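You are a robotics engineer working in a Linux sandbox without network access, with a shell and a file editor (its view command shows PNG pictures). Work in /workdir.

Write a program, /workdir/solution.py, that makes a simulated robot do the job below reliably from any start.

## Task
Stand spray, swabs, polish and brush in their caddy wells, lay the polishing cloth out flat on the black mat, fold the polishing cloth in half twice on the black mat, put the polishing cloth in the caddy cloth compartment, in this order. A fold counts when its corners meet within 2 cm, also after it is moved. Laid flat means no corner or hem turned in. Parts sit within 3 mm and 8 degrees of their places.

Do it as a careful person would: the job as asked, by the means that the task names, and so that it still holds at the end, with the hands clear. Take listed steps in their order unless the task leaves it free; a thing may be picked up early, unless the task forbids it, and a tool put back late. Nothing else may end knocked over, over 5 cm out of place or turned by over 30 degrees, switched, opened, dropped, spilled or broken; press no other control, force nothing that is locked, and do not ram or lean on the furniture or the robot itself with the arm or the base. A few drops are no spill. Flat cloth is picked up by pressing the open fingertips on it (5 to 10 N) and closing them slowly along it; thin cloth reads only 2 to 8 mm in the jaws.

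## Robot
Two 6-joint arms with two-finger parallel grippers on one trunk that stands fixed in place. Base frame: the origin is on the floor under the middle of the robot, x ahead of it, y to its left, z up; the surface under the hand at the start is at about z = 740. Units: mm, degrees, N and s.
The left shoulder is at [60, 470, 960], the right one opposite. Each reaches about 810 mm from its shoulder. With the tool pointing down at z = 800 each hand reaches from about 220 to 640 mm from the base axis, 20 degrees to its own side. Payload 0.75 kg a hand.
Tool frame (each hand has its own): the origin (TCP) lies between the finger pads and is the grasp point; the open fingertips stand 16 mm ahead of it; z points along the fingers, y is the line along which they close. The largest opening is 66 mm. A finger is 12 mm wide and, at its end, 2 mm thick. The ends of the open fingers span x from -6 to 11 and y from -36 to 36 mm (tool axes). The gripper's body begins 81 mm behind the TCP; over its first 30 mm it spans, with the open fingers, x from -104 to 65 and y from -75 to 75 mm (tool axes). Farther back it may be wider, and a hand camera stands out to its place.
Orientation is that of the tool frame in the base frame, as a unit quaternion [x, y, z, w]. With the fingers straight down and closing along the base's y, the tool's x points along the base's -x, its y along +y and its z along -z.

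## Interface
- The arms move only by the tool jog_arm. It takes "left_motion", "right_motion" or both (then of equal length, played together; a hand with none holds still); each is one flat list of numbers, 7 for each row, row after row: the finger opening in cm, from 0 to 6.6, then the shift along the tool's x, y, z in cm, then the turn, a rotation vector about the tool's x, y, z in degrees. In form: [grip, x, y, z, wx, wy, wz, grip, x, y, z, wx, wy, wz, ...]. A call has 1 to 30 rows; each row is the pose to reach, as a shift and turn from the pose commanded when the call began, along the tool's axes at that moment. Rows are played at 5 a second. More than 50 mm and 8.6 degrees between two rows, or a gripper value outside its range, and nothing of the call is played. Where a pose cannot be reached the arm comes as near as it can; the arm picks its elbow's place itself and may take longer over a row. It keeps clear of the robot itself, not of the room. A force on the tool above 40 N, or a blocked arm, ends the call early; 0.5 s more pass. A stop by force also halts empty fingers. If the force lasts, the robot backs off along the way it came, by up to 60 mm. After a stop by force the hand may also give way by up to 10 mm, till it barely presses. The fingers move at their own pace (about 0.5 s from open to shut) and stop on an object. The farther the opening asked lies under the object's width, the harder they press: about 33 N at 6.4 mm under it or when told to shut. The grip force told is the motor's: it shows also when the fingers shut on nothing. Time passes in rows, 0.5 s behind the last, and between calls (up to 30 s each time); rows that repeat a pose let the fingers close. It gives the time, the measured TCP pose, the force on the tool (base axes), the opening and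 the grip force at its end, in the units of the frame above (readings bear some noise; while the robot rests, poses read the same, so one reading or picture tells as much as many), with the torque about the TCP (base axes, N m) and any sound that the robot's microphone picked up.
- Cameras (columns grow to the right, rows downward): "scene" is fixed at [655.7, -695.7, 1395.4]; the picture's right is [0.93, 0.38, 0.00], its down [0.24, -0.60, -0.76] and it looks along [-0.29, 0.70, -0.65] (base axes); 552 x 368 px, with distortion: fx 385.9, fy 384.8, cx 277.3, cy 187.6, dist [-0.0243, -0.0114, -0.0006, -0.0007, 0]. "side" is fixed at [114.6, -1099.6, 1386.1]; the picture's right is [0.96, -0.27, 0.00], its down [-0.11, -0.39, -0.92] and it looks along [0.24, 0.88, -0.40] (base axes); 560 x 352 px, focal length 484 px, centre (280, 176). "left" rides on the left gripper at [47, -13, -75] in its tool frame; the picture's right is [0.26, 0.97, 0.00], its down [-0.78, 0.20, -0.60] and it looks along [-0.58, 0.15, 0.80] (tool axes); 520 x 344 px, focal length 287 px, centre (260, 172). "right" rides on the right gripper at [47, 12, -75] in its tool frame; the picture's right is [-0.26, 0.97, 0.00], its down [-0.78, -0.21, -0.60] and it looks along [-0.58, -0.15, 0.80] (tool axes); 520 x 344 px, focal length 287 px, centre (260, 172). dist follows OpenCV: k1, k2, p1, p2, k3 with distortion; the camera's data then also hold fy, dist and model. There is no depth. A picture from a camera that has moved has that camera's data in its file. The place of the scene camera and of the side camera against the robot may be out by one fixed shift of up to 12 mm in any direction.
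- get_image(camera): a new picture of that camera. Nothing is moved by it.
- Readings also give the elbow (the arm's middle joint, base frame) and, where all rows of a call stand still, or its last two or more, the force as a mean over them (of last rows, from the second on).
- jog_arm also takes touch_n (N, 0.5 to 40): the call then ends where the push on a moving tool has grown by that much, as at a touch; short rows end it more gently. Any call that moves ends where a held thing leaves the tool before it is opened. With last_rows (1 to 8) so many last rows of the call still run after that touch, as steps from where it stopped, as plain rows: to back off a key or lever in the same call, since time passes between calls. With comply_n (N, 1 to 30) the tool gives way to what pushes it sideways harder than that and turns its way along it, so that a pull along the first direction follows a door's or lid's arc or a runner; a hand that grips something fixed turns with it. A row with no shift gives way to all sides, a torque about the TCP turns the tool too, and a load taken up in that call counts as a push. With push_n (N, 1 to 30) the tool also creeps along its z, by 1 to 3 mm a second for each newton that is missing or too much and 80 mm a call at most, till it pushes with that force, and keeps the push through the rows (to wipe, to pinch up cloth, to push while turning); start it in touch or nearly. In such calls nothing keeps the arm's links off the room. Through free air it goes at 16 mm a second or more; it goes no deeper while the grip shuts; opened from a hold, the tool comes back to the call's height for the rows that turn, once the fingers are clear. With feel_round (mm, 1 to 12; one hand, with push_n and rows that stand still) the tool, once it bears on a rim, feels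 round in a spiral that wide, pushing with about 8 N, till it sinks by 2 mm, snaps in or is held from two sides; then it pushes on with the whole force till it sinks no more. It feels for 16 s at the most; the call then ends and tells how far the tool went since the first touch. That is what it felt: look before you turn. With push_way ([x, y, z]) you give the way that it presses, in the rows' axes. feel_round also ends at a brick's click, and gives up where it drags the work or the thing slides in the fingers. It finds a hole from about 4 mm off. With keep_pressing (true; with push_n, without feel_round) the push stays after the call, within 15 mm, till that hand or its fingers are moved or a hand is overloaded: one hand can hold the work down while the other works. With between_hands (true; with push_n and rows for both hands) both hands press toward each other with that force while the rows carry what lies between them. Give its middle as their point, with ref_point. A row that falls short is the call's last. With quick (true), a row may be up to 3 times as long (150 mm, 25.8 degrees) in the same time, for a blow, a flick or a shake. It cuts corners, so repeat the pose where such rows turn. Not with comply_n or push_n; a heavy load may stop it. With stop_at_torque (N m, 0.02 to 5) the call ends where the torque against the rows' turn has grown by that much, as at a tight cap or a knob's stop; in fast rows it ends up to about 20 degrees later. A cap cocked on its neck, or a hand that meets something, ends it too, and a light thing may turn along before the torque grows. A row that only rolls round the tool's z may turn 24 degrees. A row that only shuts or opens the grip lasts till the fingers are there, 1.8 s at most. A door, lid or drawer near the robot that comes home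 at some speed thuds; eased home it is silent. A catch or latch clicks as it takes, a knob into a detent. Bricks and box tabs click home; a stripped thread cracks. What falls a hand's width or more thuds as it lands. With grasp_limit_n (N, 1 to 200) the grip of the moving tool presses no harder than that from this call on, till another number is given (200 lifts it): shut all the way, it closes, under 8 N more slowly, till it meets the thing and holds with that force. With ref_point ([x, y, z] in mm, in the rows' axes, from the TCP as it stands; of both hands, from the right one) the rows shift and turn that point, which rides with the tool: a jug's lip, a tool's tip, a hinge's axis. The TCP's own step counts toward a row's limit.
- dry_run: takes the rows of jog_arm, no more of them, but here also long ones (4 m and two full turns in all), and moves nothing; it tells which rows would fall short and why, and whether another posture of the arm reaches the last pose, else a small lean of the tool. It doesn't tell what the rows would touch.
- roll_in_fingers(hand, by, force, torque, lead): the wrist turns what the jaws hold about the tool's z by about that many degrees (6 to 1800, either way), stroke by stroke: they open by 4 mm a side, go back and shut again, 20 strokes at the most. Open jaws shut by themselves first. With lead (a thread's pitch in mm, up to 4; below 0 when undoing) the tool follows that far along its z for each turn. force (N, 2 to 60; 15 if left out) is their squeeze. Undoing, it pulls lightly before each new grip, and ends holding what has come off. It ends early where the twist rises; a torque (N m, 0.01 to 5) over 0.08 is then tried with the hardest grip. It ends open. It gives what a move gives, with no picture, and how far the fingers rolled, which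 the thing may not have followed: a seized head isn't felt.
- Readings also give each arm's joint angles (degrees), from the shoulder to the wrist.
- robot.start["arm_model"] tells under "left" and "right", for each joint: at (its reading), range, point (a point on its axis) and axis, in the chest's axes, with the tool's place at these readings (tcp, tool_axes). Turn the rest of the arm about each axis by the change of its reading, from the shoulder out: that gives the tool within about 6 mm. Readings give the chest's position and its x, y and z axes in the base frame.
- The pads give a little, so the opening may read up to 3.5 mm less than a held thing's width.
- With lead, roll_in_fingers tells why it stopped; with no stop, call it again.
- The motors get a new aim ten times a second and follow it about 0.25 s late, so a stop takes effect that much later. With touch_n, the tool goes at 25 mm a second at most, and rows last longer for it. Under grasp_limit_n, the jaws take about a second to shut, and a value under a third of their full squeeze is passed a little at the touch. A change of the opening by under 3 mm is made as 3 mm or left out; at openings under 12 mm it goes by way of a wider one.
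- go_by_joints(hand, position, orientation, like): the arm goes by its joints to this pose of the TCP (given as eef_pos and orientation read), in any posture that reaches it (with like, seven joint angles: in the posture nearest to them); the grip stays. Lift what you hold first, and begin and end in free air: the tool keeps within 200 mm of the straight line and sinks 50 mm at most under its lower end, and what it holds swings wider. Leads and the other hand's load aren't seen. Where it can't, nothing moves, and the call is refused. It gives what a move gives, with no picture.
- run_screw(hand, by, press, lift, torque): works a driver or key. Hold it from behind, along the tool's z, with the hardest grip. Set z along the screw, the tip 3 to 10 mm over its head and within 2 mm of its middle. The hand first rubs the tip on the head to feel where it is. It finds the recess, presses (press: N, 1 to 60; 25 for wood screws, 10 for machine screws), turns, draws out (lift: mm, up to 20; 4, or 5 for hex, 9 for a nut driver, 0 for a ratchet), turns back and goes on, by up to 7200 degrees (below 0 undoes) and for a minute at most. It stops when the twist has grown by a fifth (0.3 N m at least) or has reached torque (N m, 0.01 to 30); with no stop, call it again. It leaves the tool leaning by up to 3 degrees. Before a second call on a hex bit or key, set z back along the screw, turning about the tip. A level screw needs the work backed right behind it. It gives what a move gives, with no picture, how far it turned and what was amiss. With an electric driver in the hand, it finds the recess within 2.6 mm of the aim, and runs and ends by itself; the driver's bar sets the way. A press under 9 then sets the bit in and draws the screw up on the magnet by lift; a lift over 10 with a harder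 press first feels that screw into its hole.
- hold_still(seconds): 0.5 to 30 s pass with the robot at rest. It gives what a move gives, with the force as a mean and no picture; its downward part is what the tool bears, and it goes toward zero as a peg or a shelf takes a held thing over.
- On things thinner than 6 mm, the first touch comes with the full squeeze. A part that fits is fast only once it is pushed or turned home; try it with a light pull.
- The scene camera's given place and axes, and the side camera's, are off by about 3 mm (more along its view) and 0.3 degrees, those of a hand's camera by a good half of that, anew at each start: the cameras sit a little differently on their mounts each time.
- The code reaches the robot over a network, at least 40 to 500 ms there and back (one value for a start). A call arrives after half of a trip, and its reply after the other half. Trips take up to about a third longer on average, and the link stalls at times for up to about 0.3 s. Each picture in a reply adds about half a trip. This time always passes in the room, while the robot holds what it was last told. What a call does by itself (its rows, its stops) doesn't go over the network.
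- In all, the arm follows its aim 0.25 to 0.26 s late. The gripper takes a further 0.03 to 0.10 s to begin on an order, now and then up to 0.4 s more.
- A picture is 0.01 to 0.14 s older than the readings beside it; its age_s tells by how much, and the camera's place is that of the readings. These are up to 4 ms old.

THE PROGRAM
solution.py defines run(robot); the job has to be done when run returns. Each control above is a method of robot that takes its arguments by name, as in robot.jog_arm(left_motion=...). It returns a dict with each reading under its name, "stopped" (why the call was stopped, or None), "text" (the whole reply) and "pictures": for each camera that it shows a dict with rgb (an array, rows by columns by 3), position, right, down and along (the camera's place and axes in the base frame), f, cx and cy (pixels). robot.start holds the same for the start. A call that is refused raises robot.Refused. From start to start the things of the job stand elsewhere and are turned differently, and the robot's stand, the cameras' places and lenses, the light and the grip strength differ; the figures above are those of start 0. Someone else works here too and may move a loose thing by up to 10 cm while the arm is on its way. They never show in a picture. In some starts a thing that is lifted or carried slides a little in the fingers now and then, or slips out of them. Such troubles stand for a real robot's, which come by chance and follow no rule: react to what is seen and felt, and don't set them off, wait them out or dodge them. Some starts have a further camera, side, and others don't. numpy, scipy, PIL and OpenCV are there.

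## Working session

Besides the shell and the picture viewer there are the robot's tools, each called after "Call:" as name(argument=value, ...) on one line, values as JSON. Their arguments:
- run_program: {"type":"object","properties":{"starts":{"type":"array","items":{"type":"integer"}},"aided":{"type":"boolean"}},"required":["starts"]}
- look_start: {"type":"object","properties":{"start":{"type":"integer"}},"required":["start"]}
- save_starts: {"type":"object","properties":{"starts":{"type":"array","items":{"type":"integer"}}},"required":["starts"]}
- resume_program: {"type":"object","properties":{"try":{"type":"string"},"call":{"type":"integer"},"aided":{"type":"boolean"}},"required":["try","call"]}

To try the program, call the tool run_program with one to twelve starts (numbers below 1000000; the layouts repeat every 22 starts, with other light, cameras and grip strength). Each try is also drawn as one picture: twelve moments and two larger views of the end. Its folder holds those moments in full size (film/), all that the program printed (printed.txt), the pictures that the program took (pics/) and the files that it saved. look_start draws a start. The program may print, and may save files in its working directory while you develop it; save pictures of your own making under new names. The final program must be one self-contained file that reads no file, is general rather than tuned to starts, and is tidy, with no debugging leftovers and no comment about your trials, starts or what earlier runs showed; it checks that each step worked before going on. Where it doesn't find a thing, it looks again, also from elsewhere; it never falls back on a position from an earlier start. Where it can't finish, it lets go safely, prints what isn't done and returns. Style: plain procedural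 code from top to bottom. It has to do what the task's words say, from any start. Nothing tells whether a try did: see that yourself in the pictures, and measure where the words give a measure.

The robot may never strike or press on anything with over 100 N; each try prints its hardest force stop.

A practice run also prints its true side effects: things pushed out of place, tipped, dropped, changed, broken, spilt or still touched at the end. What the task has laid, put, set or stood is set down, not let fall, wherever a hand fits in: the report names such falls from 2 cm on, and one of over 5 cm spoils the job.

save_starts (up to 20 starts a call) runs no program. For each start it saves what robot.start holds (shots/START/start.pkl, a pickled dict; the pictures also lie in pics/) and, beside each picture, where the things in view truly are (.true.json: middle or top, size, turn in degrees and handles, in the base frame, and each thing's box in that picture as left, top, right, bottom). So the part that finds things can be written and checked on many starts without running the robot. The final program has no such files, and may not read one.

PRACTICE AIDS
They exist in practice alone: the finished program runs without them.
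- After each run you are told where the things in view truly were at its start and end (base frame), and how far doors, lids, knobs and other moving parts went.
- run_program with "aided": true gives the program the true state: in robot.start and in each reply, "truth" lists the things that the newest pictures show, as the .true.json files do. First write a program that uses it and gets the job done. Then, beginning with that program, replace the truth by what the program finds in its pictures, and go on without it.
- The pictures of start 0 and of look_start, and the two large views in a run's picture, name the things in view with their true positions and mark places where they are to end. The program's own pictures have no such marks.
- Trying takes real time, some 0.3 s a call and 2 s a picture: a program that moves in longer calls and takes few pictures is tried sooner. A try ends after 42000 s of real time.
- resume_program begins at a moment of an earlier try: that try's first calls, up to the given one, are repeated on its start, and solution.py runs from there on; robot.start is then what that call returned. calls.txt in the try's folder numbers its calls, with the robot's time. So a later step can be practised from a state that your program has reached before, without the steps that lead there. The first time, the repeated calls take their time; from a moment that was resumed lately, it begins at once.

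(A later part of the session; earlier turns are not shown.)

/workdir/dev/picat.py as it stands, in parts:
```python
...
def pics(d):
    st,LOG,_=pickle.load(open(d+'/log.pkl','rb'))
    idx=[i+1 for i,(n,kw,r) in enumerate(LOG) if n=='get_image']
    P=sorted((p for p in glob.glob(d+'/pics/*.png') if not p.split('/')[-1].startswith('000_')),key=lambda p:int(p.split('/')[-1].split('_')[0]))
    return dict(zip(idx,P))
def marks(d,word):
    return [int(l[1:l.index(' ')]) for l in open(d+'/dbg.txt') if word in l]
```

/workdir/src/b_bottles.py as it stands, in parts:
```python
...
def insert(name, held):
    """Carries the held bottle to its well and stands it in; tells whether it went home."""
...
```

View /workdir/view/x.png

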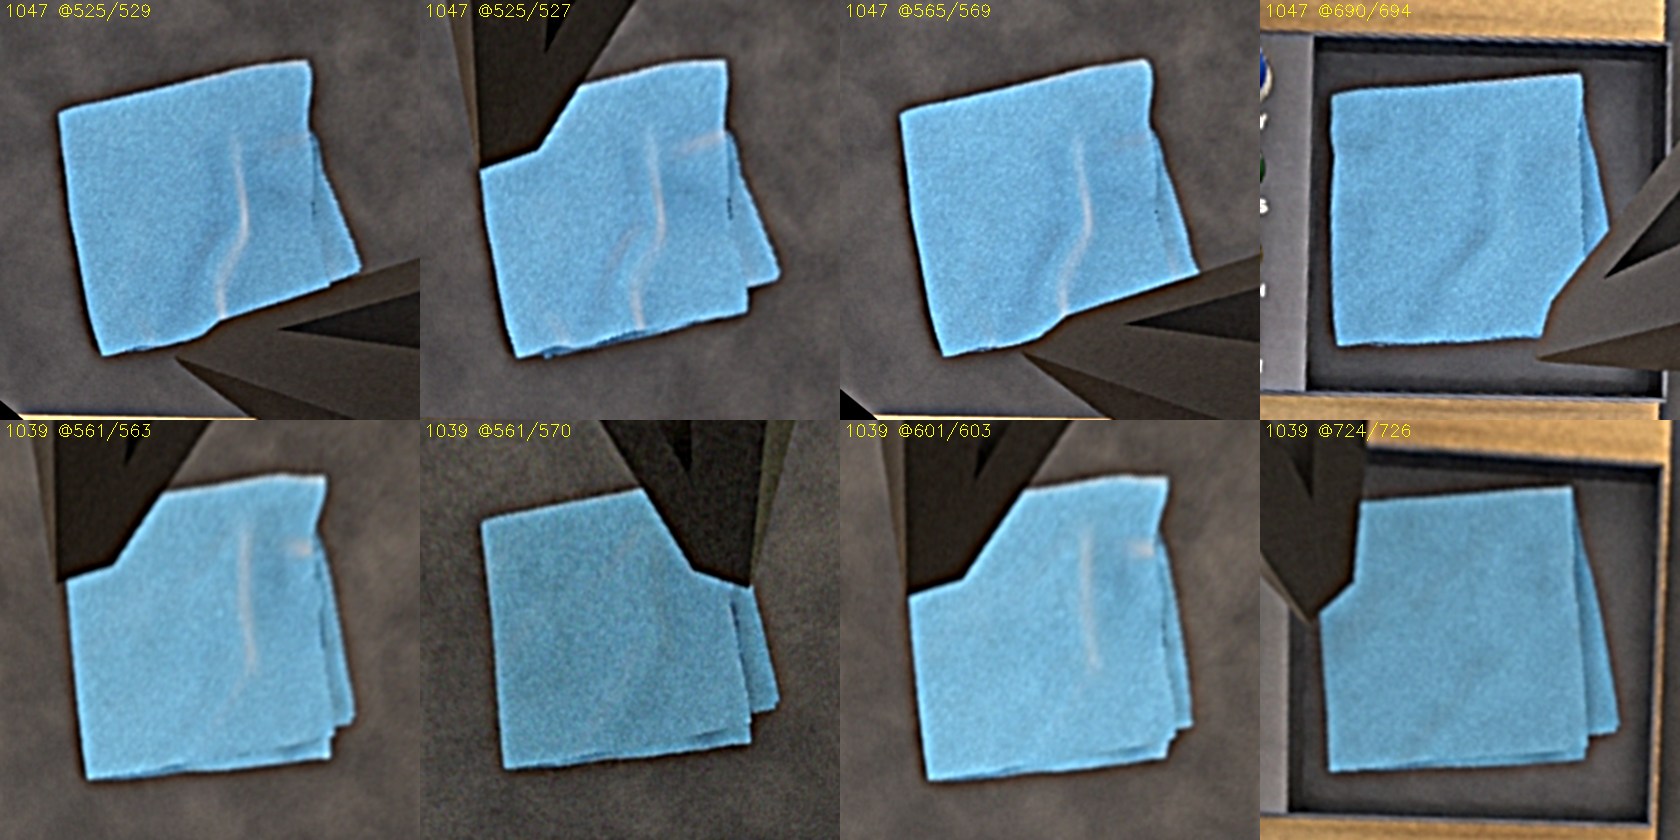

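```bash
cd /workdir && ls runs/063_start1047 && cat > dev/f2calls.py <<'E'
import sys,glob,numpy as np
num=lambda p:int(p.split('/')[-1].split('_')[0])
for d in sys.argv[1:]:
    P=sorted(glob.glob(d+'/pics/*.png'),key=num); sc=[num(p) for p in P if 'scene' in p][2:]
    gaps=np.diff(sc); ks=np.flatnonzero(gaps>66)
    if not len(ks): continue
    k=ks[-1]; T=[float(l.split()[1]) for l in open(d+'/calls.txt') if l[0].isdigit()]
    a=max(num(p) for p in P if num(p)<sc[k+1]-10); b=sc[k+1]
    print(d[5:],gaps[k],' '.join('%.1f'%x for x in np.diff(T[a:b-16])))
E
python3 dev/f2calls.py runs/063_start* runs/060_start*; ls -d runs/05[3-9]_* | cut -d_ -f1 | uniq -c; cat dev/spans.py
```

```text
calls.txt
film
film.png
pics
printed.txt
solution.py
063_start1031 80 1.7 1.0 1.2 3.5 1.9 5.1 0.4 2.9 0.3 1.8 0.3 2.8 2.0 0.4 1.7 0.4 2.9 2.8 0.3 1.5 1.1 1.1 1.0 1.1 1.1 1.1 1.3 2.8 2.7 2.5 3.4 7.5 3.5 3.6 1.7 1.3 1.8 1.1 1.3 1.2 1.1
063_start1037 92 1.0 7.1 1.8 5.1 0.2 2.7 0.2 1.5 0.1 2.8 1.9 0.2 1.5 0.2 2.5 2.4 0.2 1.3 1.0 0.9 0.9 0.9 0.9 0.9 2.7 3.5 2.2 2.7 2.5 3.8 3.1 1.6 1.1 1.7 0.9 1.1 0.9 1.1
063_start1038 82 0.8 0.8 2.3 1.6 4.9 0.1 2.5 0.2 1.4 0.1 2.6 1.8 0.1 1.4 0.2 2.4 2.3 0.2 1.2 0.8 0.8 0.9 0.8 0.8 0.9 2.6 3.2 2.2 3.6 2.5 9.2 2.9 1.4 1.0 1.5
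063_start1039 93 0.9 0.9 0.9 0.9 2.1 2.7 3.5 2.1 1.7 1.1 1.4 1.3 1.5 1.7 1.3 0.9 0.9 3.5 1.8 4.9 0.2 2.7 0.2 1.5 0.2 2.7 2.0 0.2 1.5 0.3 2.7 2.4 0.2 1.4 0.9 0.9 0.9 0.9 0.9 0.9 2.7 2.8 2.3 2.9 4.7 2.6 2.1 3.5 1.5 1.1 1.7 0.9 1.1 1.1
063_start1040 85 0.4 2.8 2.2 0.5 1.8 0.5 2.8 2.7 0.3 1.6 1.1 1.2 1.0 1.2 1.1 1.2 2.9 3.5 2.5 3.4 1.3 2.7 4.0 1.3 3.1 1.7 1.3 1.9 1.2 1.3 1.3 1.1
063_start1041 94 1.4 1.8 1.2 0.9 0.9 2.0 1.6 5.1 0.1 2.6 0.1 1.4 0.1 2.8 1.8 0.2 1.4 0.1 2.6 2.4 0.1 1.2 0.8 0.9 0.8 0.8 0.8 1.0 2.6 2.6 1.1 2.2 3.0 1.8 7.7 3.2 2.8 1.5 1.2
063_start1042 94 1.7 1.4 1.0 1.0 3.0 1.8 4.9 0.3 2.8 0.3 1.6 0.2 2.6 2.0 0.3 1.5 0.3 2.8 2.5 0.2 1.4 1.0 1.0 0.9 1.0 1.0 0.9 2.8 2.8 2.3 3.8 2.6 2.9 1.2 2.8 1.5 1.2 1.7 1.0
063_start1043 83 1.8 1.2 1.4 1.4 1.6 1.8 1.4 1.0 1.0 7.0 1.7 5.0 0.3 2.8 0.3 1.6 0.3 2.6 2.0 0.3 1.7 0.3 2.8 2.7 0.3 1.4 1.0 1.0 1.0 1.0 1.0 1.0 2.8 2.8 2.3 3.2 1.8 2.8 4.0 3.2 1.6 1.1 1.8
063_start1044 79 1.6 1.2 0.7 0.8 3.2 1.6 4.7 0.1 2.6 0.1 1.3 0.0 2.5 1.7 0.3 1.3 0.0 2.5 2.3 0.0 1.1 0.8 0.8 0.7 0.8 0.8 0.7 2.6 2.9 2.2 3.7 2.7 3.4 1.5 2.8 1.3 1.1 1.7 0.8
063_start1045 79 1.3 0.9 0.9 6.7 1.7 4.9 0.1 2.6 0.1 1.4 0.2 2.4 1.8 0.2 1.4 0.2 2.6 2.5 0.2 1.2 0.8 0.9 1.0 0.8 0.9 0.8 2.7 3.2 2.3 2.8 2.7 2.6 1.3 3.0 1.5 1.1 1.8 0.9 1.0
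063_start1047 89 1.6 1.0 0.8 0.8 0.7 2.5 2.3 3.2 1.8 1.6 1.1 1.2 1.2 1.4 1.7 1.3 0.8 2.7 2.0 4.8 0.1 2.5 0.0 1.4 0.0 2.6 1.7 0.1 1.3 0.1 2.5 2.4 0.0 1.1 0.8 0.8 0.8 0.8 0.8 0.8 2.6 2.6 2.2 2.7 2.6 2.1 1.6 2.8 1.4 1.0
060_start1025 76 1.2 0.9 2.8 1.7 5.0 0.2 2.6 0.2 1.4 0.2 2.5 1.9 0.1 1.5 0.2 2.6 2.4 0.2 1.3 0.8 0.9 0.9 0.8 0.9 1.0 2.8 2.7 2.3 3.6 3.1 8.1 3.0 1.5 1.1 1.6 0.9
060_start1026 75 2.9 1.7 4.9 0.2 2.6 0.2 1.4 0.2 2.5 1.9 0.2 1.4 0.2 2.7 2.6 0.2 1.2 0.9 0.9 0.9 0.9 0.8 0.9 0.9 2.7 3.5 2.3 2.7 2.5 3.3 1.7 2.9 1.5 1.3 1.7
060_start1027 78 1.1 1.0 7.2 1.8 5.1 0.3 2.7 0.3 1.6 0.2 2.8 1.9 0.3 1.6 0.3 2.8 2.5 0.2 1.4 1.0 0.9 1.0 1.0 0.9 1.0 2.8 2.8 1.1 2.4 3.9 1.8 3.0 2.9 6.4 7.7 1.6 1.3 1.8
060_start1028 78 1.5 1.8 1.4 1.1 1.1 7.8 2.0 4.9 0.2 2.7 0.3 1.5 0.2 2.8 1.9 0.2 1.6 0.2 2.5 2.5 0.2 1.4 0.9 0.9 1.0 0.9 0.9 1.0 0.9 2.7 2.8 2.3 12.7 2.8 3.5 3.7 1.6 1.1 1.7
060_start1029 86 1.5 1.5 1.3 0.9 0.9 1.9 1.7 4.9 0.3 2.7 0.1 1.5 0.2 2.7 1.9 0.2 1.5 0.2 2.7 2.4 0.2 1.3 0.9 0.9 0.9 0.9 0.9 0.9 2.7 2.7 2.9 3.1 1.0 2.8 3.0 1.1 3.2 1.5 1.2
060_start1030 77 2.8 1.9 5.1 0.4 3.0 0.4 1.8 0.4 3.1 2.1 0.4 1.8 0.3 3.0 2.6 0.4 1.6 1.1 1.1 1.1 1.1 1.1 1.1 1.1 2.9 3.8 2.8 3.0 1.3 3.6 4.4 3.3 1.8 1.3 2.0 1.1 1.3 1.4
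060_start1032 113 0.8 2.4 2.5 3.3 1.9 1.6 1.1 1.3 1.3 1.5 1.7 1.2 0.9 2.7 1.7 5.0 0.2 2.6 0.2 1.4 0.2 2.5 1.9 0.1 1.8 0.1 2.9 2.4 0.2 1.3 0.9 0.9 0.9 0.9 0.9 0.9 2.7 2.5 2.2 3.3 2.7 4.1 3.1 1.5 1.1 1.7 0.8 1.1
060_start1033 81 1.5 1.1 1.2 6.9 1.9 5.1 0.3 3.0 0.4 1.8 0.4 3.0 2.2 0.3 1.8 0.4 3.1 2.6 0.4 1.6 1.0 1.2 1.2 1.1 1.1 1.2 2.9 2.7 2.5 3.6 2.9 4.7 3.4 1.6 1.3 2.0 1.2 1.3 1.2 1.1 3.0
060_start1034 81 1.8 1.5 1.1 1.1 6.9 1.9 5.0 0.4 3.0 0.4 1.7 0.4 2.8 2.3 0.4 1.9 0.4 3.0 2.7 0.3 1.5 1.1 1.1 1.1 1.1 1.2 1.0 2.9 1.7 3.1 2.5 5.7 2.0 2.8 4.3 3.2 1.7 1.5 1.9 1.1 1.3
060_start1035 80 1.5 1.3 1.1 2.5 2.0 5.1 0.3 2.9 0.3 1.7 0.3 2.9 2.2 0.3 1.7 0.3 2.9 2.6 0.3 1.5 1.1 1.0 1.1 1.0 1.0 1.1 2.8 3.6 2.3 8.8 2.8 3.1 3.2 1.7 1.2 1.8 1.1 1.3 1.3
060_start1036 100 2.5 3.1 2.1 1.6 1.2 1.2 1.3 1.5 1.8 1.3 0.9 6.6 1.7 4.8 0.2 2.6 0.1 1.4 0.1 2.5 1.8 0.2 1.4 0.1 2.5 2.4 0.2 1.4 0.8 0.9 0.8 0.9 0.9 0.8 2.7 2.7 2.2 2.9 2.4 3.6 3.0 1.5 1.1 1.6 0.9 1.0
     12 runs/053
     12 runs/054
      1 runs/055
      1 runs/056
      1 runs/057
      1 runs/058
      1 runs/059
import sys,re,numpy as np
sys.path.insert(0,'/workdir/dev'); from replay import *
G={}; exec(open('/workdir/dev/sol_044.py').read(),G); S=G['S']
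def tip(log,n,h):
    S.reading=[r for _,_,r in log[:n] if 'left_eef_pos' in r][-1]; p,a=G['pose'](h); return p+16*a[:,2]
for d in sorted(sys.argv[1:]):
    T=open(d+'/dbg.txt').read()
    if '] half' not in T: continue
    _,log,st=load(d); S.x=st['x']; T=T[T.rindex('\n',0,T.index('] half')):]; out=d[-3:]
    for m in list(re.finditer(r"\[(\d+) t\d+\] (half|hang|lay)",T))[:3]:
        n=int(m[1]); out+=' %s %.0f'%(m[2],np.linalg.norm((tip(log,n,'left')-tip(log,n,'right'))[:2]))
    for m in re.finditer(r"\[(\d+) t\d+\] drag (\d+)",T):
        t=tip(log,int(m[1]),'left'); out+=' | %s (%d,%d,%d)'%(m[2],*G['to_frame'](G['frame']('caddy'),t),t[2]-740)
    print(out)
```

```bash
cd /workdir && python3 dev/stages.py view/y.png 2 $(ls -d runs/063_start* | grep -v 1046) runs/060_start1036 runs/060_start1029 runs/060_start1030 runs/060_start1032 runs/060_start1033
```

```text
(no output)
```

View /workdir/view/y.png

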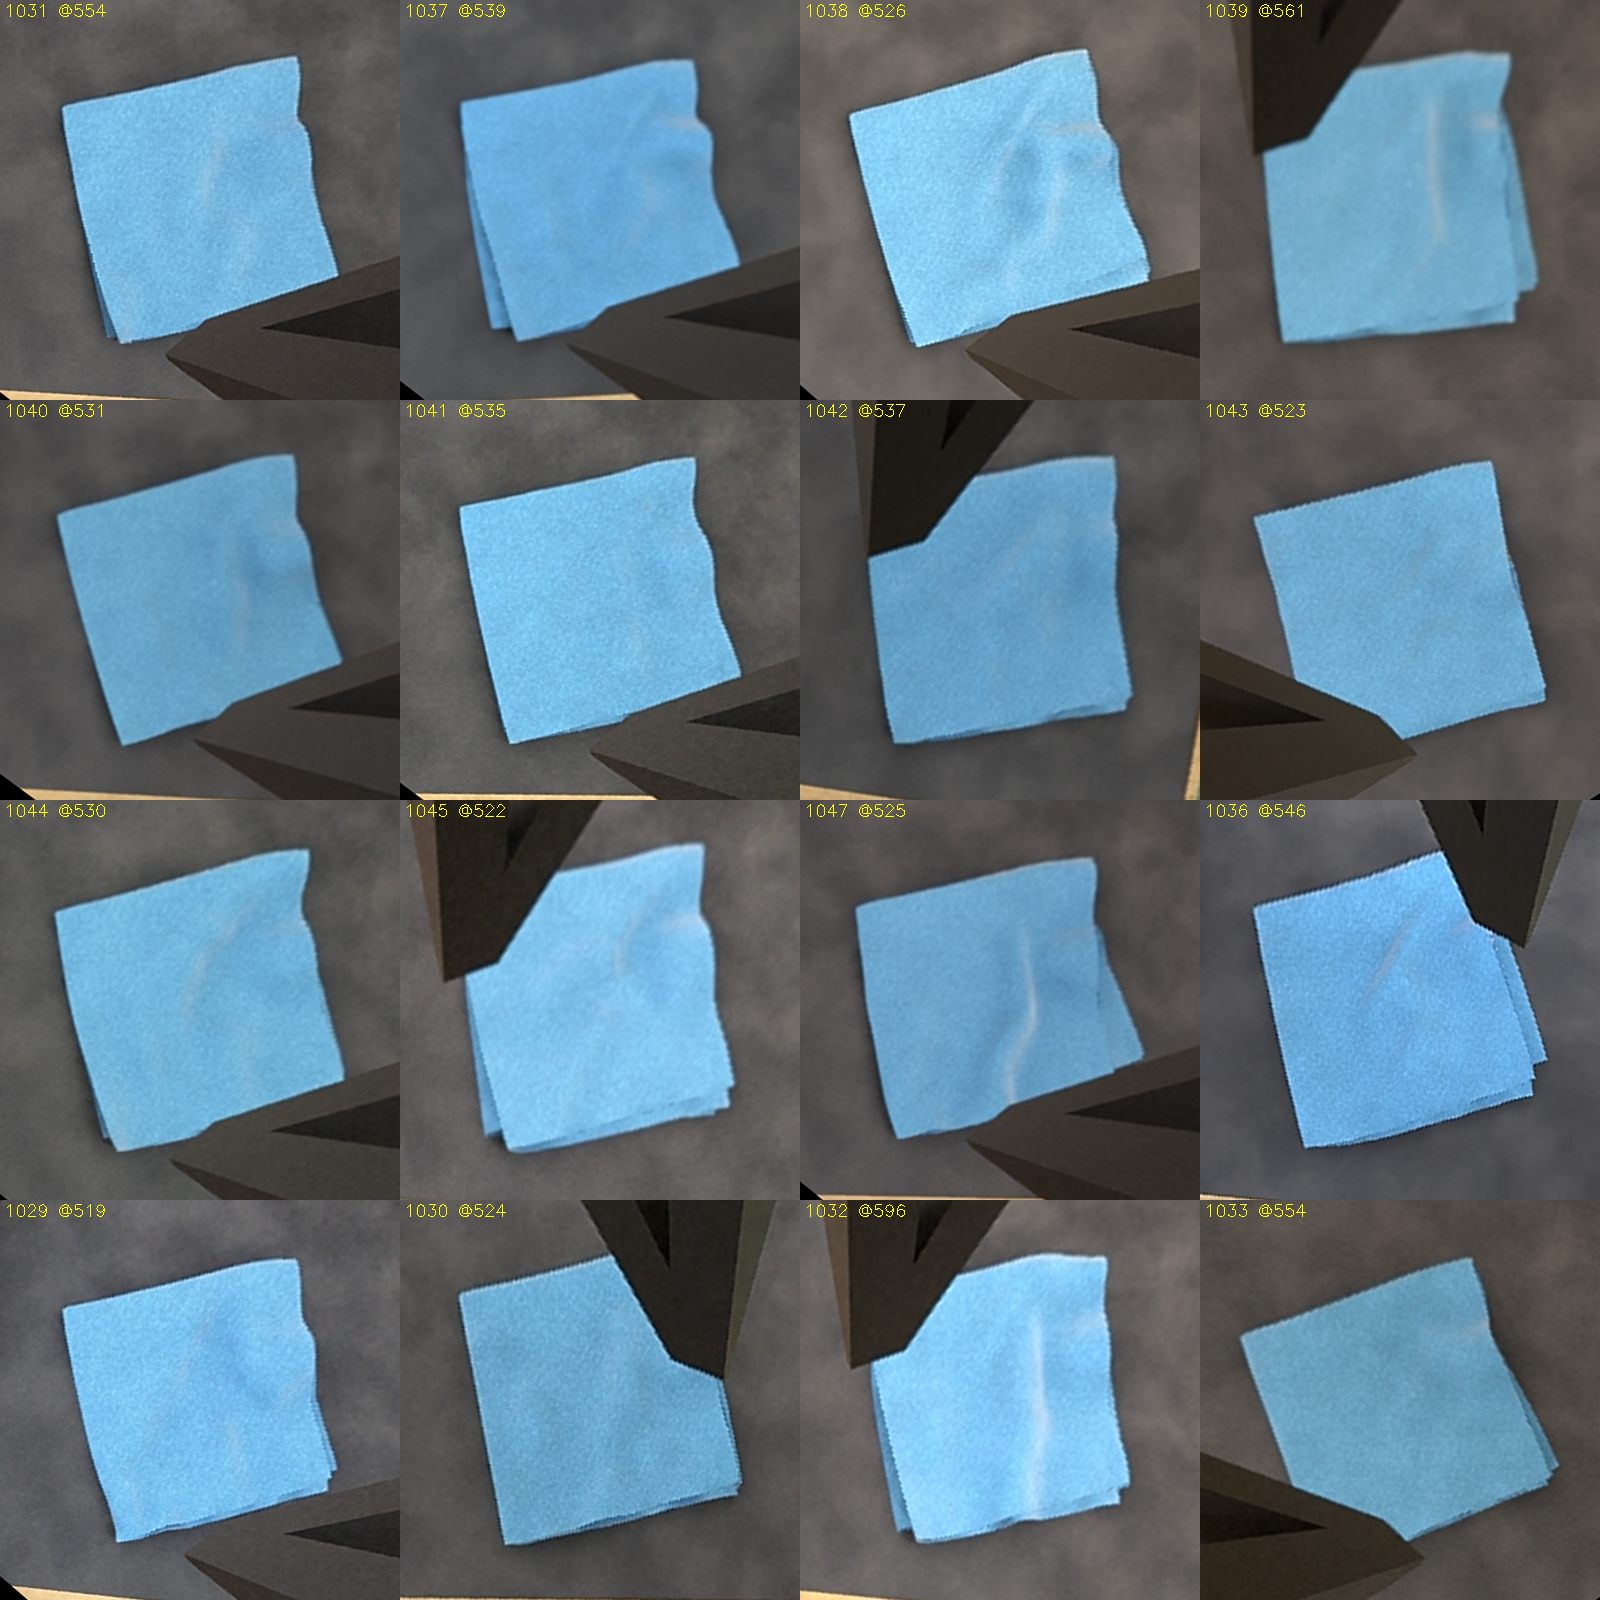

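```bash
cd /workdir && cat > dev/f2calls.py <<'E'
import sys,numpy as np
for d in sys.argv[1:]:
    L=[l.split() for l in open(d+'/calls.txt') if l[0].isdigit()]
    H=[i for i,l in enumerate(L) if l[3].startswith('hold_still')]
    if not H: continue
    b=H[-1]; a=max(i for i,l in enumerate(L[:b]) if l[3].startswith('get_image'))
    T=np.diff([float(l[1]) for l in L[a:b+1]]); lat=T[-1]-1
    print(d[5:8],d[-4:],b-a,' '.join('%.1f'%x for x in (T-lat)[-22:]))
E
python3 dev/f2calls.py runs/063_start* runs/060_start* runs/053_start* runs/054_start*
```

```text
063 1031 43 0.2 0.1 1.4 0.2 0.1 1.4 0.8 0.3 0.1 6.5 1.1 0.8 0.2 0.2 0.1 1.7 1.0 1.2 1.7 2.8 1.1 1.0
063 1037 41 0.2 0.2 1.4 1.1 0.2 1.3 1.6 0.8 0.2 0.2 0.3 0.2 0.2 0.2 0.2 2.6 1.8 1.4 1.8 3.0 1.3 1.0
063 1038 38 0.9 0.2 6.3 0.2 0.2 1.7 1.0 0.2 0.3 2.8 1.2 1.0 0.3 0.4 0.2 2.2 0.9 1.2 1.9 3.4 1.2 1.0
063 1039 55 1.2 0.9 0.2 0.2 0.2 1.5 1.4 6.0 0.7 6.0 1.0 0.4 0.2 0.2 0.2 0.2 0.2 1.4 2.0 2.8 1.4 1.0
063 1040 36 0.8 0.2 1.7 0.2 0.2 1.6 0.9 0.2 0.3 0.2 2.1 1.2 1.1 0.2 0.4 6.8 1.0 1.2 1.9 2.9 1.4 1.0
063 1041 41 0.2 1.8 1.1 0.2 0.2 0.3 0.2 2.8 0.4 1.4 1.1 0.2 0.2 0.5 0.2 6.2 0.8 1.3 2.0 3.0 1.3 1.0
063 1042 41 0.3 0.2 6.6 0.1 0.2 2.6 1.0 0.2 0.1 0.2 0.1 1.8 1.2 0.7 0.2 1.8 1.6 1.5 1.8 3.2 1.1 1.0
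063 1043 45 0.2 0.2 1.2 1.0 0.2 0.2 0.1 0.2 0.2 1.8 1.2 1.0 0.2 0.1 0.2 1.4 0.9 1.6 1.8 3.4 1.2 1.0
063 1044 41 0.2 1.4 0.1 0.2 1.2 0.9 0.2 0.1 0.2 1.8 1.0 1.2 0.7 0.2 0.2 2.5 0.7 1.4 1.8 2.7 1.2 1.0
063 1045 41 0.2 1.4 0.9 0.2 0.1 0.2 0.1 0.2 0.1 1.2 1.5 0.8 0.1 2.1 0.7 5.8 1.2 1.0 1.8 3.1 1.2 1.0
063 1046 17 0.6 0.2 0.3 0.4 0.2 0.3 0.2 0.3 2.0 2.0 6.9 1.3 0.7 3.0 1.6 1.9 1.0
063 1047 52 0.2 1.8 1.4 0.8 0.2 0.2 0.2 2.3 0.8 6.0 0.6 5.8 1.0 0.4 0.2 0.2 0.1 1.9 1.7 2.6 1.2 1.0
060 1025 39 2.0 0.5 0.3 0.2 1.3 1.1 0.2 1.9 1.5 0.8 0.3 0.2 0.3 0.3 0.2 2.6 1.1 1.5 1.9 3.3 1.3 1.0
060 1026 37 0.2 2.1 0.1 0.3 1.3 1.0 0.2 0.2 0.2 6.2 1.2 1.0 0.1 0.2 0.2 6.5 0.8 1.2 1.8 2.8 1.2 1.0
060 1027 40 1.5 0.2 0.2 1.2 1.0 0.2 0.2 0.1 0.2 0.2 2.0 1.2 1.0 0.1 0.3 1.9 1.0 1.0 1.8 2.9 1.4 1.0
060 1028 41 0.1 0.1 1.6 0.1 0.3 1.5 1.0 0.1 0.1 2.1 2.3 0.9 0.1 0.2 0.1 2.5 1.3 1.3 1.7 3.2 1.2 1.0
060 1029 42 0.3 0.3 0.2 6.2 0.2 0.2 1.4 1.0 0.2 1.8 1.2 1.0 0.2 0.2 0.2 1.9 0.8 1.6 2.0 2.8 1.2 1.0
060 1030 40 0.2 0.2 1.2 1.0 0.1 0.2 7.2 0.4 1.4 0.8 0.2 0.2 0.3 0.1 0.2 1.5 0.7 1.0 1.8 2.6 1.2 1.0
060 1032 51 0.2 1.3 0.7 1.4 0.6 6.2 1.0 0.5 0.4 0.3 0.3 0.3 0.2 1.8 1.3 0.5 0.2 1.8 1.9 2.7 1.3 1.0
060 1033 43 0.0 0.0 1.0 0.7 0.0 0.0 -0.0 1.4 1.0 0.6 0.0 -0.0 0.1 0.0 0.0 2.6 0.8 1.4 1.6 2.6 1.0 1.0
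060 1034 43 1.2 1.1 0.2 0.2 0.1 2.9 0.5 1.3 1.0 0.2 0.1 0.2 0.2 0.2 0.2 2.1 0.9 1.0 1.8 2.9 1.2 1.0
060 1035 42 0.4 1.7 0.2 0.3 1.2 1.1 0.2 0.2 0.3 0.2 1.5 1.2 1.1 0.2 0.3 1.2 0.8 1.8 1.8 2.9 1.2 1.0
060 1036 49 0.2 7.3 6.1 1.0 0.3 0.3 2.5 1.1 6.1 0.8 5.9 1.1 0.4 0.3 0.2 0.3 0.3 1.6 1.9 2.5 1.5 1.0
053 1000 39 1.7 0.4 0.2 0.2 1.2 1.0 0.2 0.2 0.2 2.3 0.4 1.6 0.8 0.1 0.2 2.1 0.8 1.2 1.9 3.0 1.2 1.0
053 1001 44 1.6 1.1 0.2 0.3 0.2 0.4 0.2 1.3 1.2 0.9 0.2 0.3 0.3 0.3 0.4 2.5 0.9 1.6 1.9 3.0 1.5 1.0
053 1002 36 0.9 0.2 1.7 0.2 0.2 1.4 1.1 0.2 0.2 1.4 1.3 0.8 0.3 0.2 0.2 6.3 0.8 1.1 1.8 3.1 1.3 1.0
053 1003 37 0.2 0.2 1.8 0.1 0.2 1.4 1.0 0.2 0.2 2.3 1.1 0.8 0.2 0.2 0.2 1.3 1.3 1.1 1.7 3.0 1.2 1.0
053 1004 42 0.2 2.6 0.4 0.3 0.2 1.5 1.0 0.2 1.3 1.5 1.0 0.3 0.2 0.2 0.3 2.1 1.1 6.0 1.9 2.8 1.4 1.0
053 1005 43 0.4 0.2 0.2 1.4 1.0 0.2 0.2 0.2 0.2 0.6 1.6 1.2 0.7 0.2 0.2 2.3 0.8 1.5 1.8 2.8 1.2 1.0
053 1006 43 2.0 0.2 0.2 2.1 1.0 0.2 0.2 0.3 0.3 0.3 1.2 1.8 1.1 0.1 0.4 1.2 2.0 1.5 1.9 3.1 1.3 1.0
053 1007 39 0.4 0.2 0.2 1.7 1.0 0.2 0.2 0.3 0.3 0.2 2.6 1.4 1.1 0.2 0.2 2.0 0.8 1.1 1.8 3.0 1.2 1.0
053 1008 40 0.2 1.2 0.8 0.4 0.1 0.2 0.2 0.1 2.9 0.4 1.3 0.8 0.2 0.1 0.2 6.9 0.9 6.0 1.8 2.7 1.2 1.0
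053 1009 39 0.2 1.9 0.2 0.2 1.3 0.7 0.2 0.2 0.2 2.1 1.4 0.8 0.3 0.1 0.2 2.1 0.8 1.6 1.8 2.8 1.2 1.0
053 1010 39 1.9 0.2 0.2 1.1 1.0 0.2 0.2 0.2 0.2 0.2 1.4 1.2 0.8 0.2 0.2 6.0 0.6 1.0 1.9 3.0 1.2 1.0
053 1011 40 0.3 0.2 1.3 1.1 0.2 0.2 0.2 0.2 0.2 1.8 0.9 1.4 0.9 0.1 0.5 1.9 0.8 1.4 1.8 2.8 1.2 1.0
054 1012 41 0.3 2.1 0.2 0.3 1.4 1.1 0.3 0.2 0.2 0.2 2.2 1.2 0.9 0.2 0.2 2.2 0.8 1.4 2.1 3.0 1.2 1.0
054 1013 39 1.7 0.2 0.4 1.3 1.1 0.3 0.3 0.2 0.2 2.8 0.4 1.7 0.8 0.3 0.2 2.1 1.1 1.0 1.9 2.8 1.2 1.0
054 1014 42 0.2 0.2 0.2 1.9 0.2 0.2 1.4 1.0 0.2 1.7 1.2 1.0 0.3 0.2 0.2 2.3 0.8 1.4 1.9 2.8 1.2 1.0
054 1015 46 1.4 1.0 0.2 0.2 0.2 0.2 0.4 1.6 1.7 0.8 0.2 0.1 0.2 0.2 0.2 2.3 1.5 1.2 1.8 3.3 1.2 1.0
054 1016 41 0.3 0.2 1.5 1.0 0.3 0.2 0.3 0.2 0.4 1.2 1.2 0.9 0.2 0.3 0.2 2.0 0.9 1.7 1.9 3.2 1.3 1.0
054 1017 44 1.5 0.2 0.3 1.9 0.8 0.3 0.5 0.3 0.2 0.3 1.3 1.7 0.9 0.2 0.3 1.8 2.2 1.3 1.9 3.2 1.3 1.0
054 1018 53 1.2 1.0 0.2 0.2 0.2 6.5 0.6 10.8 1.4 10.7 0.9 0.4 0.2 0.1 0.3 0.1 0.2 2.0 1.8 2.7 1.3 1.0
054 1019 42 0.2 1.4 0.2 0.1 1.2 1.0 0.2 0.2 0.1 0.2 0.2 1.2 1.2 1.0 0.2 2.1 0.8 1.2 1.9 2.8 1.2 1.0
054 1020 48 0.3 0.2 1.9 1.0 0.2 0.1 0.2 0.2 0.2 1.5 1.8 0.8 0.2 0.1 0.2 2.1 1.4 1.2 1.7 3.2 1.2 1.0
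054 1021 42 0.2 1.9 0.2 0.2 1.2 1.0 0.2 0.2 0.2 0.2 2.1 1.2 0.8 0.2 0.2 6.7 1.0 1.7 1.8 3.0 1.2 1.0
054 1022 46 0.3 6.5 0.2 0.3 1.5 1.2 0.3 0.3 0.2 0.3 1.2 1.3 0.9 0.2 0.3 2.2 1.1 1.5 1.8 3.1 1.5 1.0
054 1024 43 0.1 1.2 0.9 0.2 0.1 0.4 0.2 0.1 0.2 0.1 6.2 1.1 0.8 0.1 0.2 2.0 1.0 1.0 1.7 3.0 1.3 1.0
```

```bash
cd /workdir && python3 - <<'E'
import glob,re
for f in sorted(glob.glob('runs/0[3-5]*/dbg.txt')):
    T=open(f).read()
    for blk in T.split('TRY tip')[1:]:
        blk=blk.split('] half')[0][:2500]
        w=re.findall(r'\[(\d+) t\d+\] step ([\d.]+)',blk)
        if w and max(float(x[1]) for x in w)>5.0: print(f[5:-8],blk.split('\n')[0][:50],w)
E
grep -c "TRY tip" runs/0[3-5]*/dbg.txt | awk -F: '{s+=$2} END {print s}'; cat dev/picat.py | head -30; cat dev/walks.py | head -30
```

```text
039_start110  38 [(39, -28), (84, 0), (128, 0)] D5,5,284,289,28 [('324', '3.20'), ('337', '3.60'), ('349', '5.30')]
039_start111  41 [(39, -28), (85, 0), (130, 0)] D5,4,280,283,28 [('333', '3.60'), ('343', '6.50'), ('358', '1.90')]
039_start114  37 [(52, -28), (79, -12), (105, 0), (132, 0)] D5, [('326', '4.30'), ('335', '5.30'), ('349', '3.30'), ('364', '2.00')]
040_start135  41 [45, 72, 99, 125] D5,13,288,292,291,289 top39 [('650', '3.30'), ('662', '3.30'), ('673', '7.00'), ('685', '3.70')]
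040_start143  41 [39, 66, 93, 120] D32,4,291,280,295,276 top43 [('642', '9.40'), ('656', '9.20'), ('669', '9.10'), ('682', '2.20'), ('698', '6.00'), ('711', '6.00'), ('725', '4.60'), ('740', '0.20')]
040_start145  38 [45, 71, 97, 124] D4,5,286,288,291,283 top39 [('735', '3.20'), ('749', '3.80'), ('763', '9.30'), ('775', '6.70')]
040_start146  41 [39, 67, 95, 123] D9,3,285,278,282,281 top37 [('786', '3.60'), ('800', '3.00'), ('812', '6.30'), ('827', '7.90')]
040_start149  44 [39, 67, 95, 123] D3,3,287,283,285,286 top38 [('679', '3.80'), ('691', '5.20'), ('705', '5.70'), ('717', '3.80')]
042_start618  45 [39, 66, 93, 120] D6,3,287,290,284,292 top32 [('332', '2.90'), ('344', '3.60'), ('355', '7.00')]
042_start671  39 [45, 70, 94, 119] D2,16,274,290,289,275 top36 [('289', '3.10'), ('302', '3.10'), ('314', '8.50')]
042_start684  45 [39, 67, 95, 123] D7,3,287,291,286,292 top36 [('331', '3.20'), ('345', '2.90'), ('359', '3.60'), ('373', '6.10')]
043_start737  39 [45, 71, 98, 124] D2,5,277,279,278,279 top39 [('399', '4.70'), ('411', '4.30'), ('425', '3.10'), ('437', '5.10')]
043_start759  41 [39, 67, 94, 122] D7,10,276,291,285,282 top38 [('283', '3.50'), ('297', '2.50'), ('310', '6.20')]
043_start759  28 [73, 89, 106, 123] D17,17,244,275,260,259 top5 [('432', '4.00'), ('445', '3.50'), ('457', '4.20'), ('473', '5.50')]
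043_start781  41 [39, 67, 95, 123] D3,7,262,264,267,259 top43 [('285', '5.60')]
044_start379  35 [56, 78, 100, 122] D4,8,288,290,293,285 top36 [('455', '3.70'), ('470', '2.80'), ('485', '4.00'), ('496', '5.60')]
045_start431  39 [45, 73, 101, 129] D3,4,289,291,288,291 top37 [('333', '3.70'), ('348', '3.70'), ('363', '5.30')]
045_start438  41 [45, 71, 98, 124] D3,4,289,292,289,292 top38 [('373', '3.40'), ('385', '3.40'), ('398', '5.50')]
045_start438  41 [45, 72, 99, 126] D3,4,272,276,273,275 top39 [('489', '3.40'), ('502', '3.60'), ('515', '3.60'), ('529', '9.90')]
046_start794  43 [39, 68, 97, 126] D4,4,291,292,289,294 top38 [('291', '3.30'), ('307', '3.20'), ('322', '3.60'), ('335', '5.50'), ('339', '3.90')]
046_start796  37 [51, 67, 82, 98, 113, 129] D3,3,282,283,280,28 [('333', '4.20'), ('344', '3.50'), ('352', '3.20'), ('365', '3.50'), ('377', '3.50'), ('388', '4.50'), ('392', '5.10')]
046_start805  39 [45, 73, 100, 128] D3,4,284,286,283,286 top39 [('336', '3.10'), ('350', '3.10'), ('364', '3.80'), ('380', '8.80'), ('384', '7.30')]
047_start844  36 [69, 83, 98, 112, 127] D2,3,287,289,288,289 to [('456', '6.50'), ('466', '3.40'), ('479', '3.40'), ('489', '3.00'), ('497', '4.60'), ('501', '3.80')]
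047_start852  38 [45, 66, 86, 106, 127] D2,12,288,293,293,288 t [('472', '4.30'), ('481', '3.10'), ('491', '4.10'), ('500', '3.60'), ('507', '7.00'), ('511', '7.00'), ('515', '6.70'), ('519', '6.70')]
047_start854  39 [45, 64, 84, 103, 123] D5,4,290,294,289,295 to [('478', '3.50'), ('488', '5.40'), ('501', '4.10'), ('508', '3.50'), ('517', '4.30'), ('521', '3.80')]
048_start858  39 [46, 74, 103, 131] D2,5,282,285,285,282 top41 [('463', '4.30'), ('473', '4.70'), ('485', '3.50'), ('493', '7.00'), ('497', '3.50')]
048_start862  35 [52, 78, 104, 130] D8,22,250,278,270,258 top41 [('592', '3.50'), ('602', '4.10'), ('614', '5.80'), ('622', '5.80'), ('626', '4.10')]
048_start869  39 [45, 72, 99, 126] D2,6,280,283,282,281 top39 [('464', '3.30'), ('473', '3.90'), ('484', '4.50'), ('495', '6.00'), ('499', '5.10'), ('503', '4.20')]
048_start878  38 [45, 72, 98, 125] D1,7,285,287,287,286 top39 [('500', '3.30'), ('510', '3.30'), ('523', '3.70'), ('530', '6.30'), ('534', '7.00'), ('538', '7.00'), ('542', '6.70')]
049_start893  41 [39, 69, 98, 127] D2,5,282,286,285,283 top39 [('462', '4.30'), ('473', '3.60'), ('486', '3.20'), ('494', '7.90'), ('498', '7.90'), ('502', '7.60'), ('510', '7.20'), ('520', '3.20')]
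051_start948  43 [39, 67, 95, 123] D2,5,283,284,283,284 top40 [('280', '3.80'), ('289', '2.90'), ('299', '4.10'), ('308', '6.10'), ('312', '4.30')]
051_start970  43 [39, 68, 96, 124] D2,5,285,286,286,286 top38 [('301', '4.20'), ('312', '3.20'), ('324', '3.10'), ('334', '6.50'), ('338', '6.60'), ('342', '6.20'), ('350', '5.90'), ('357', '3.10')]
051_start979  39 [45, 71, 97, 123] D3,7,279,284,281,282 top41 [('281', '3.30'), ('290', '3.70'), ('303', '3.10'), ('311', '7.00'), ('315', '7.70'), ('319', '7.50'), ('327', '3.50')]
052_start22004  38 [45, 71, 97, 123] D4,9,280,284,283,281 top38 [('461', '3.80'), ('470', '3.10'), ('480', '3.50'), ('493', '5.20'), ('497', '4.20')]
052_start22016  41 [39, 68, 96, 124] D2,3,284,287,285,285 top41 [('462', '3.40'), ('475', '3.10'), ('485', '7.00'), ('494', '6.40'), ('498', '3.90')]
052_start22020  41 [45, 71, 97, 123] D2,6,283,284,285,282 top40 [('562', '3.90'), ('572', '3.30'), ('586', '3.60'), ('594', '6.30'), ('598', '6.60'), ('602', '5.40'), ('609', '3.30')]
058_start1013  37 [51, 76, 101, 126] D1,10,273,278,279,272 top37 [('97', '4.00'), ('110', '3.70'), ('120', '3.70'), ('132', '6.50'), ('136', '7.40'), ('140', '5.30'), ('147', '3.70')]
153
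import cv2,glob,pickle,numpy as np
def pics(d):
    st,LOG,_=pickle.load(open(d+'/log.pkl','rb'))
    idx=[i+1 for i,(n,kw,r) in enumerate(LOG) if n=='get_image']
    P=sorted((p for p in glob.glob(d+'/pics/*.png') if not p.split('/')[-1].startswith('000_')),key=lambda p:int(p.split('/')[-1].split('_')[0]))
    return dict(zip(idx,P))
def marks(d,word):
    return [int(l[1:l.index(' ')]) for l in open(d+'/dbg.txt') if word in l]
"""walks.py rundirs: one line per fold-2 attempt"""
import sys,re
for d in sorted(sys.argv[1:],key=lambda d:(d.split('_')[0],int(d.split('start')[-1].strip('/')))):
    L=[re.sub(r'np\.float64\(([-\d.]+)\)',r'\1',l) for l in open(d+'/dbg.txt').read().split('\n')]
    v=[l[l.index('{'):].replace("'",'').replace(': ','=').replace(', ',',') for l in L if '] variant' in l]
    out=None
    for l in L:
        if '] ' not in l: continue
        w=l[l.index(']')+2:].strip()
        D=re.search(r'D(\d+),(\d+),(\d+),(\d+),(\d+),(\d+) top(\d+)',w)
        if w.startswith('SEE'):
            if out and ' tip' in out: print(out+' => '+w.split()[1]+' '+w.split()[3]+' '+(D[0]+w[D.end():w.index('|')] if D else ''))
            out=f"{d[5:8]}_{d.split('start')[-1]}@{l[1:l.index(' ')]} {v[0][1:-1] if v else ''} h{D[1]},{D[2]}" if D else None
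        elif out and w.startswith('shut'): out+=' L'+w[5:9]
        elif out and (w.startswith('TRY tip') or w.startswith('lifted')) and D: out+=f' tip {D[3]}/{D[4]}'
        elif out and w.startswith('step') and D: out+=(' tip' if ' tip' not in out else '')+f" {float(re.search(r'[0-9]+[.][0-9]+',w)[0]):.1f}:{int(D[4])-int(D[3]):+d}"
        elif out and w.startswith('half') and D: out+=f' [{D[3]} t{D[7]}]'
        elif out and w.startswith('lay') and D: out+=f' t{D[7]}'
```

```bash
cd /workdir && python3 - <<'E'
import sys; sys.path.insert(0,'dev')
from picat import *
rows=[]
for d,ns in (('049_start893',(486,494,502,510,520)),('051_start970',(324,334,342,350,357)),('051_start979',(303,311,319,327)),('052_start22020',(586,594,602,609)),('058_start1013',(120,132,140,147))):
    P=pics('runs/'+d); air=[m for m in marks('runs/'+d,'] air') if m<ns[1]][-1]
    ks=[air,ns[1],ns[2],ns[-1]]; t=[]
    for k in ks:
        kk=max(i for i in P if i<=k); im=cv2.imread(P[kk])[20:230,120:400]; im=cv2.resize(im,None,fx=1.4,fy=1.4,interpolation=cv2.INTER_CUBIC); cv2.putText(im,f'{d[9:]} {k}',(4,16),0,0.55,(0,255,255),1); t.append(im)
    rows.append(np.hstack(t))
cv2.imwrite('view/x.png',np.vstack(rows))
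E
python3 dev/walks.py runs/049_start893 runs/051_start970 runs/051_start979 runs/052_start22020 runs/058_start1013 runs/047_start852 runs/048_start878 runs/046_start805 runs/040_start145 runs/040_start146 runs/042_start618 runs/042_start684 runs/044_start379 runs/045_start431 runs/045_start438 | cut -c1-330
```

```text
040_145@340 redo=1,redo1=0,h=15 h6,10 L3.50 tip 282/285 3.2:+5 3.8:+9 3.2:+0 4.2:+1 [220 t44] t40 => fold2 158x154 D7,7,7,4,8,9 top14 (-3,2,1)(-3,1,8)(4,-1,5)(2,-3,1) 
040_145@707 redo=1,redo1=0,h=15 h6,7 L3.20 tip 286/288 3.2:-3 3.8:-21 9.3:-21 6.7:-22 [234 t44] t43 => fold2 171x160 D14,35,29,6,13,40 top28 (3,7,4)(18,-19,1)(-10,4,1)(-11,9,4) 
040_146@298 redo=1,redo1=0,h=17 h6,8 L4.00 tip 283/287 3.3:+9 3.3:+10 3.6:+12 4.0:+8 [211 t46] t46 => fold2 161x153 D17,12,16,3,19,14 top20 (-11,3,2)(-1,0,14)(7,-2,4)(5,-1,1) 
040_146@754 redo=1,redo1=0,h=17 h8,2 L3.30 tip 285/278 3.6:-11 3.0:-17 6.3:-16 7.9:-20 [237 t46] t40 => fold2 162x165 D7,23,12,33,34,11 top18 (10,-7,1)(2,2,2)(-19,13,1)(7,-7,8) 
042_618@300 off=-8,again=36.0 h5,3 L2.70 tip 287/290 2.9:+15 3.6:+22 7.0:+28 => slip 156x285 D11,19,255,282,272,266 top26 
042_684@300 spoil=1 h5,3 L2.90 tip 287/291 3.2:+4 2.9:+6 3.6:+6 6.1:+9 => slip 162x272 D12,5,213,227,216,224 top39 
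044_379@410 steps=16,depth=26,far=50,how=press,weight=2,extra=4 h7,7 L2.50 L3.10 tip 288/290 3.7:+6 2.8:+5 4.0:+6 5.6:+10 => slip 159x269 D4,8,224,233,231,226 top41 
044_379@553 steps=16,depth=26,far=50,how=press,weight=2,extra=4 h3,5 L4.70 tip 278/280 4.0:+5 3.7:+5 3.7:+3 3.7:+3 [217 t47] t43 => fold2 160x153 D9,7,9,6,10,10 top16 (-6,1,1)(-1,1,9)(5,1,5)(3,-4,1) 
045_431@301 steps=16 h3,5 L3.10 tip 289/291 3.7:+8 3.7:+12 5.3:+19 => slip 158x265 D10,10,237,255,246,246 top36 
045_431@420 steps=16 h8,7 L2.20 tip 267/281 3.7:+14 3.4:+22 3.7:+25 3.7:+25 [215 t47] t42 => fold2 166x161 D18,17,11,10,19,20 top23 (-10,-1,1)(-6,6,8)(9,2,1)(7,-7,1) 
045_438@328 steps=16 h4,4 L3.90 tip 289/292 3.4:+4 3.4:+7 5.5:+7 => slip 155x244 D5,6,230,239,235,234 top33 
045_438@455 steps=16 h3,4 L2.70 tip 272/276 3.4:+4 3.6:+4 3.6:+5 9.9:+2 => slip 154x245 D4,4,227,230,228,229 top30 
046_805@302 steps=16,h=[15,14,13,12],lifts=[12,0,0,0],open=36.0,hop=14,roll=0.5,rlean=0.0 h3,4 L2.40 tip 284/286 3.1:+4 3.1:+4 3.8:+4 8.8:+4 7.3:+8 => slip 160x251 D3,6,241,247,245,243 top36 
047_852@424 steps=14,n=5,open=19.0 h4,12 L2.90 tip 288/293 4.3:+13 3.1:+14 4.1:+19 3.6:+20 7.0:+19 7.0:+19 6.7:+19 6.7:+19 => slip 159x266 D4,17,244,263,259,248 top37 
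047_852@574 steps=14,n=5,open=19.0 h2,11 L3.60 tip 274/283 3.6:+11 3.1:+16 3.4:+17 3.1:+16 4.3:+16 3.8:+16 [229 t44] t41 => fold2 165x153 D25,16,6,25,22,22 top26 (-7,10,1)(-2,6,2)(14,0,1)(-5,-16,1) 
048_878@457 steps=14,dl=3,early=1,low=0 h3,10 L3.30 tip 285/287 3.3:+5 3.3:+9 3.7:+9 6.3:+9 7.0:+9 7.0:+9 6.7:+9 => slip 157x267 D4,7,225,234,231,228 top40 
048_878@596 steps=14,dl=3,early=1,low=0 h3,4 L3.00 tip 274/279 3.3:+9 3.7:+10 3.0:+7 4.4:+6 4.1:+5 [219 t47] t42 => fold2 158x157 D8,8,11,9,17,7 top17 (-7,5,3)(-1,-2,10)(7,-4,6)(0,1,3) 
049_893@426 steps=14,inset=17.0,wider=11 h2,5 L3.60 tip 282/286 4.3:+3 3.6:+4 3.2:+7 7.9:+7 7.9:+7 7.6:+8 7.2:+6 3.2:+5 [221 t45] t45 => fold2 159x156 D11,7,20,10,22,10 top23 (-10,9,2)(3,-6,7)(8,-4,2)(-1,1,1) 
051_970@257 steps=10,inset=20.0,wider=11,side=-1,late=0,inner=40.0,ops=QV h3,6 L3.20 tip 285/286 4.2:+2 3.2:+4 3.1:+4 6.5:+5 6.6:+5 6.2:+5 5.9:+5 3.1:+5 [218 t43] t45 => fold2 160x153 D14,12,21,7,22,12 top25 (-9,10,1)(-2,-8,10)(8,-4,4)(2,1,3) 
051_979@249 steps=10,inset=20.0,wider=11,side=-1,late=0,inner=30.0,ops=VP h3,7 L2.90 tip 279/284 3.3:+7 3.7:+8 3.1:+7 7.0:+6 7.7:+6 7.5:+6 3.5:+2 [219 t44] t37 => fold2 156x156 D8,13,10,7,8,13 top24 (-3,1,1)(-4,3,11)(5,2,1)(2,-5,2) 
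052_22020@529 steps=16,gaps=(26.0,26.0,26.0) h1,7 L2.70 tip 283/284 3.9:+4 3.3:+5 3.6:-1 6.3:-2 6.6:-1 5.4:-1 3.3:+2 [228 t43] t38 => fold2 158x153 D10,9,7,3,13,7 top24 (-5,5,3)(-2,1,8)(5,-4,5)(2,-2,3) 
058_1013@54  h1,11 L3.40 tip 273/278 4.0:+5 3.7:+7 3.7:+11 6.5:+11 7.4:+11 5.3:+11 3.7:+11 [223 t43] t38 => fold2 160x161 D4,14,20,25,30,15 top24 (-6,11,2)(-1,-6,13)(11,-12,11)(-4,7,4) 
```

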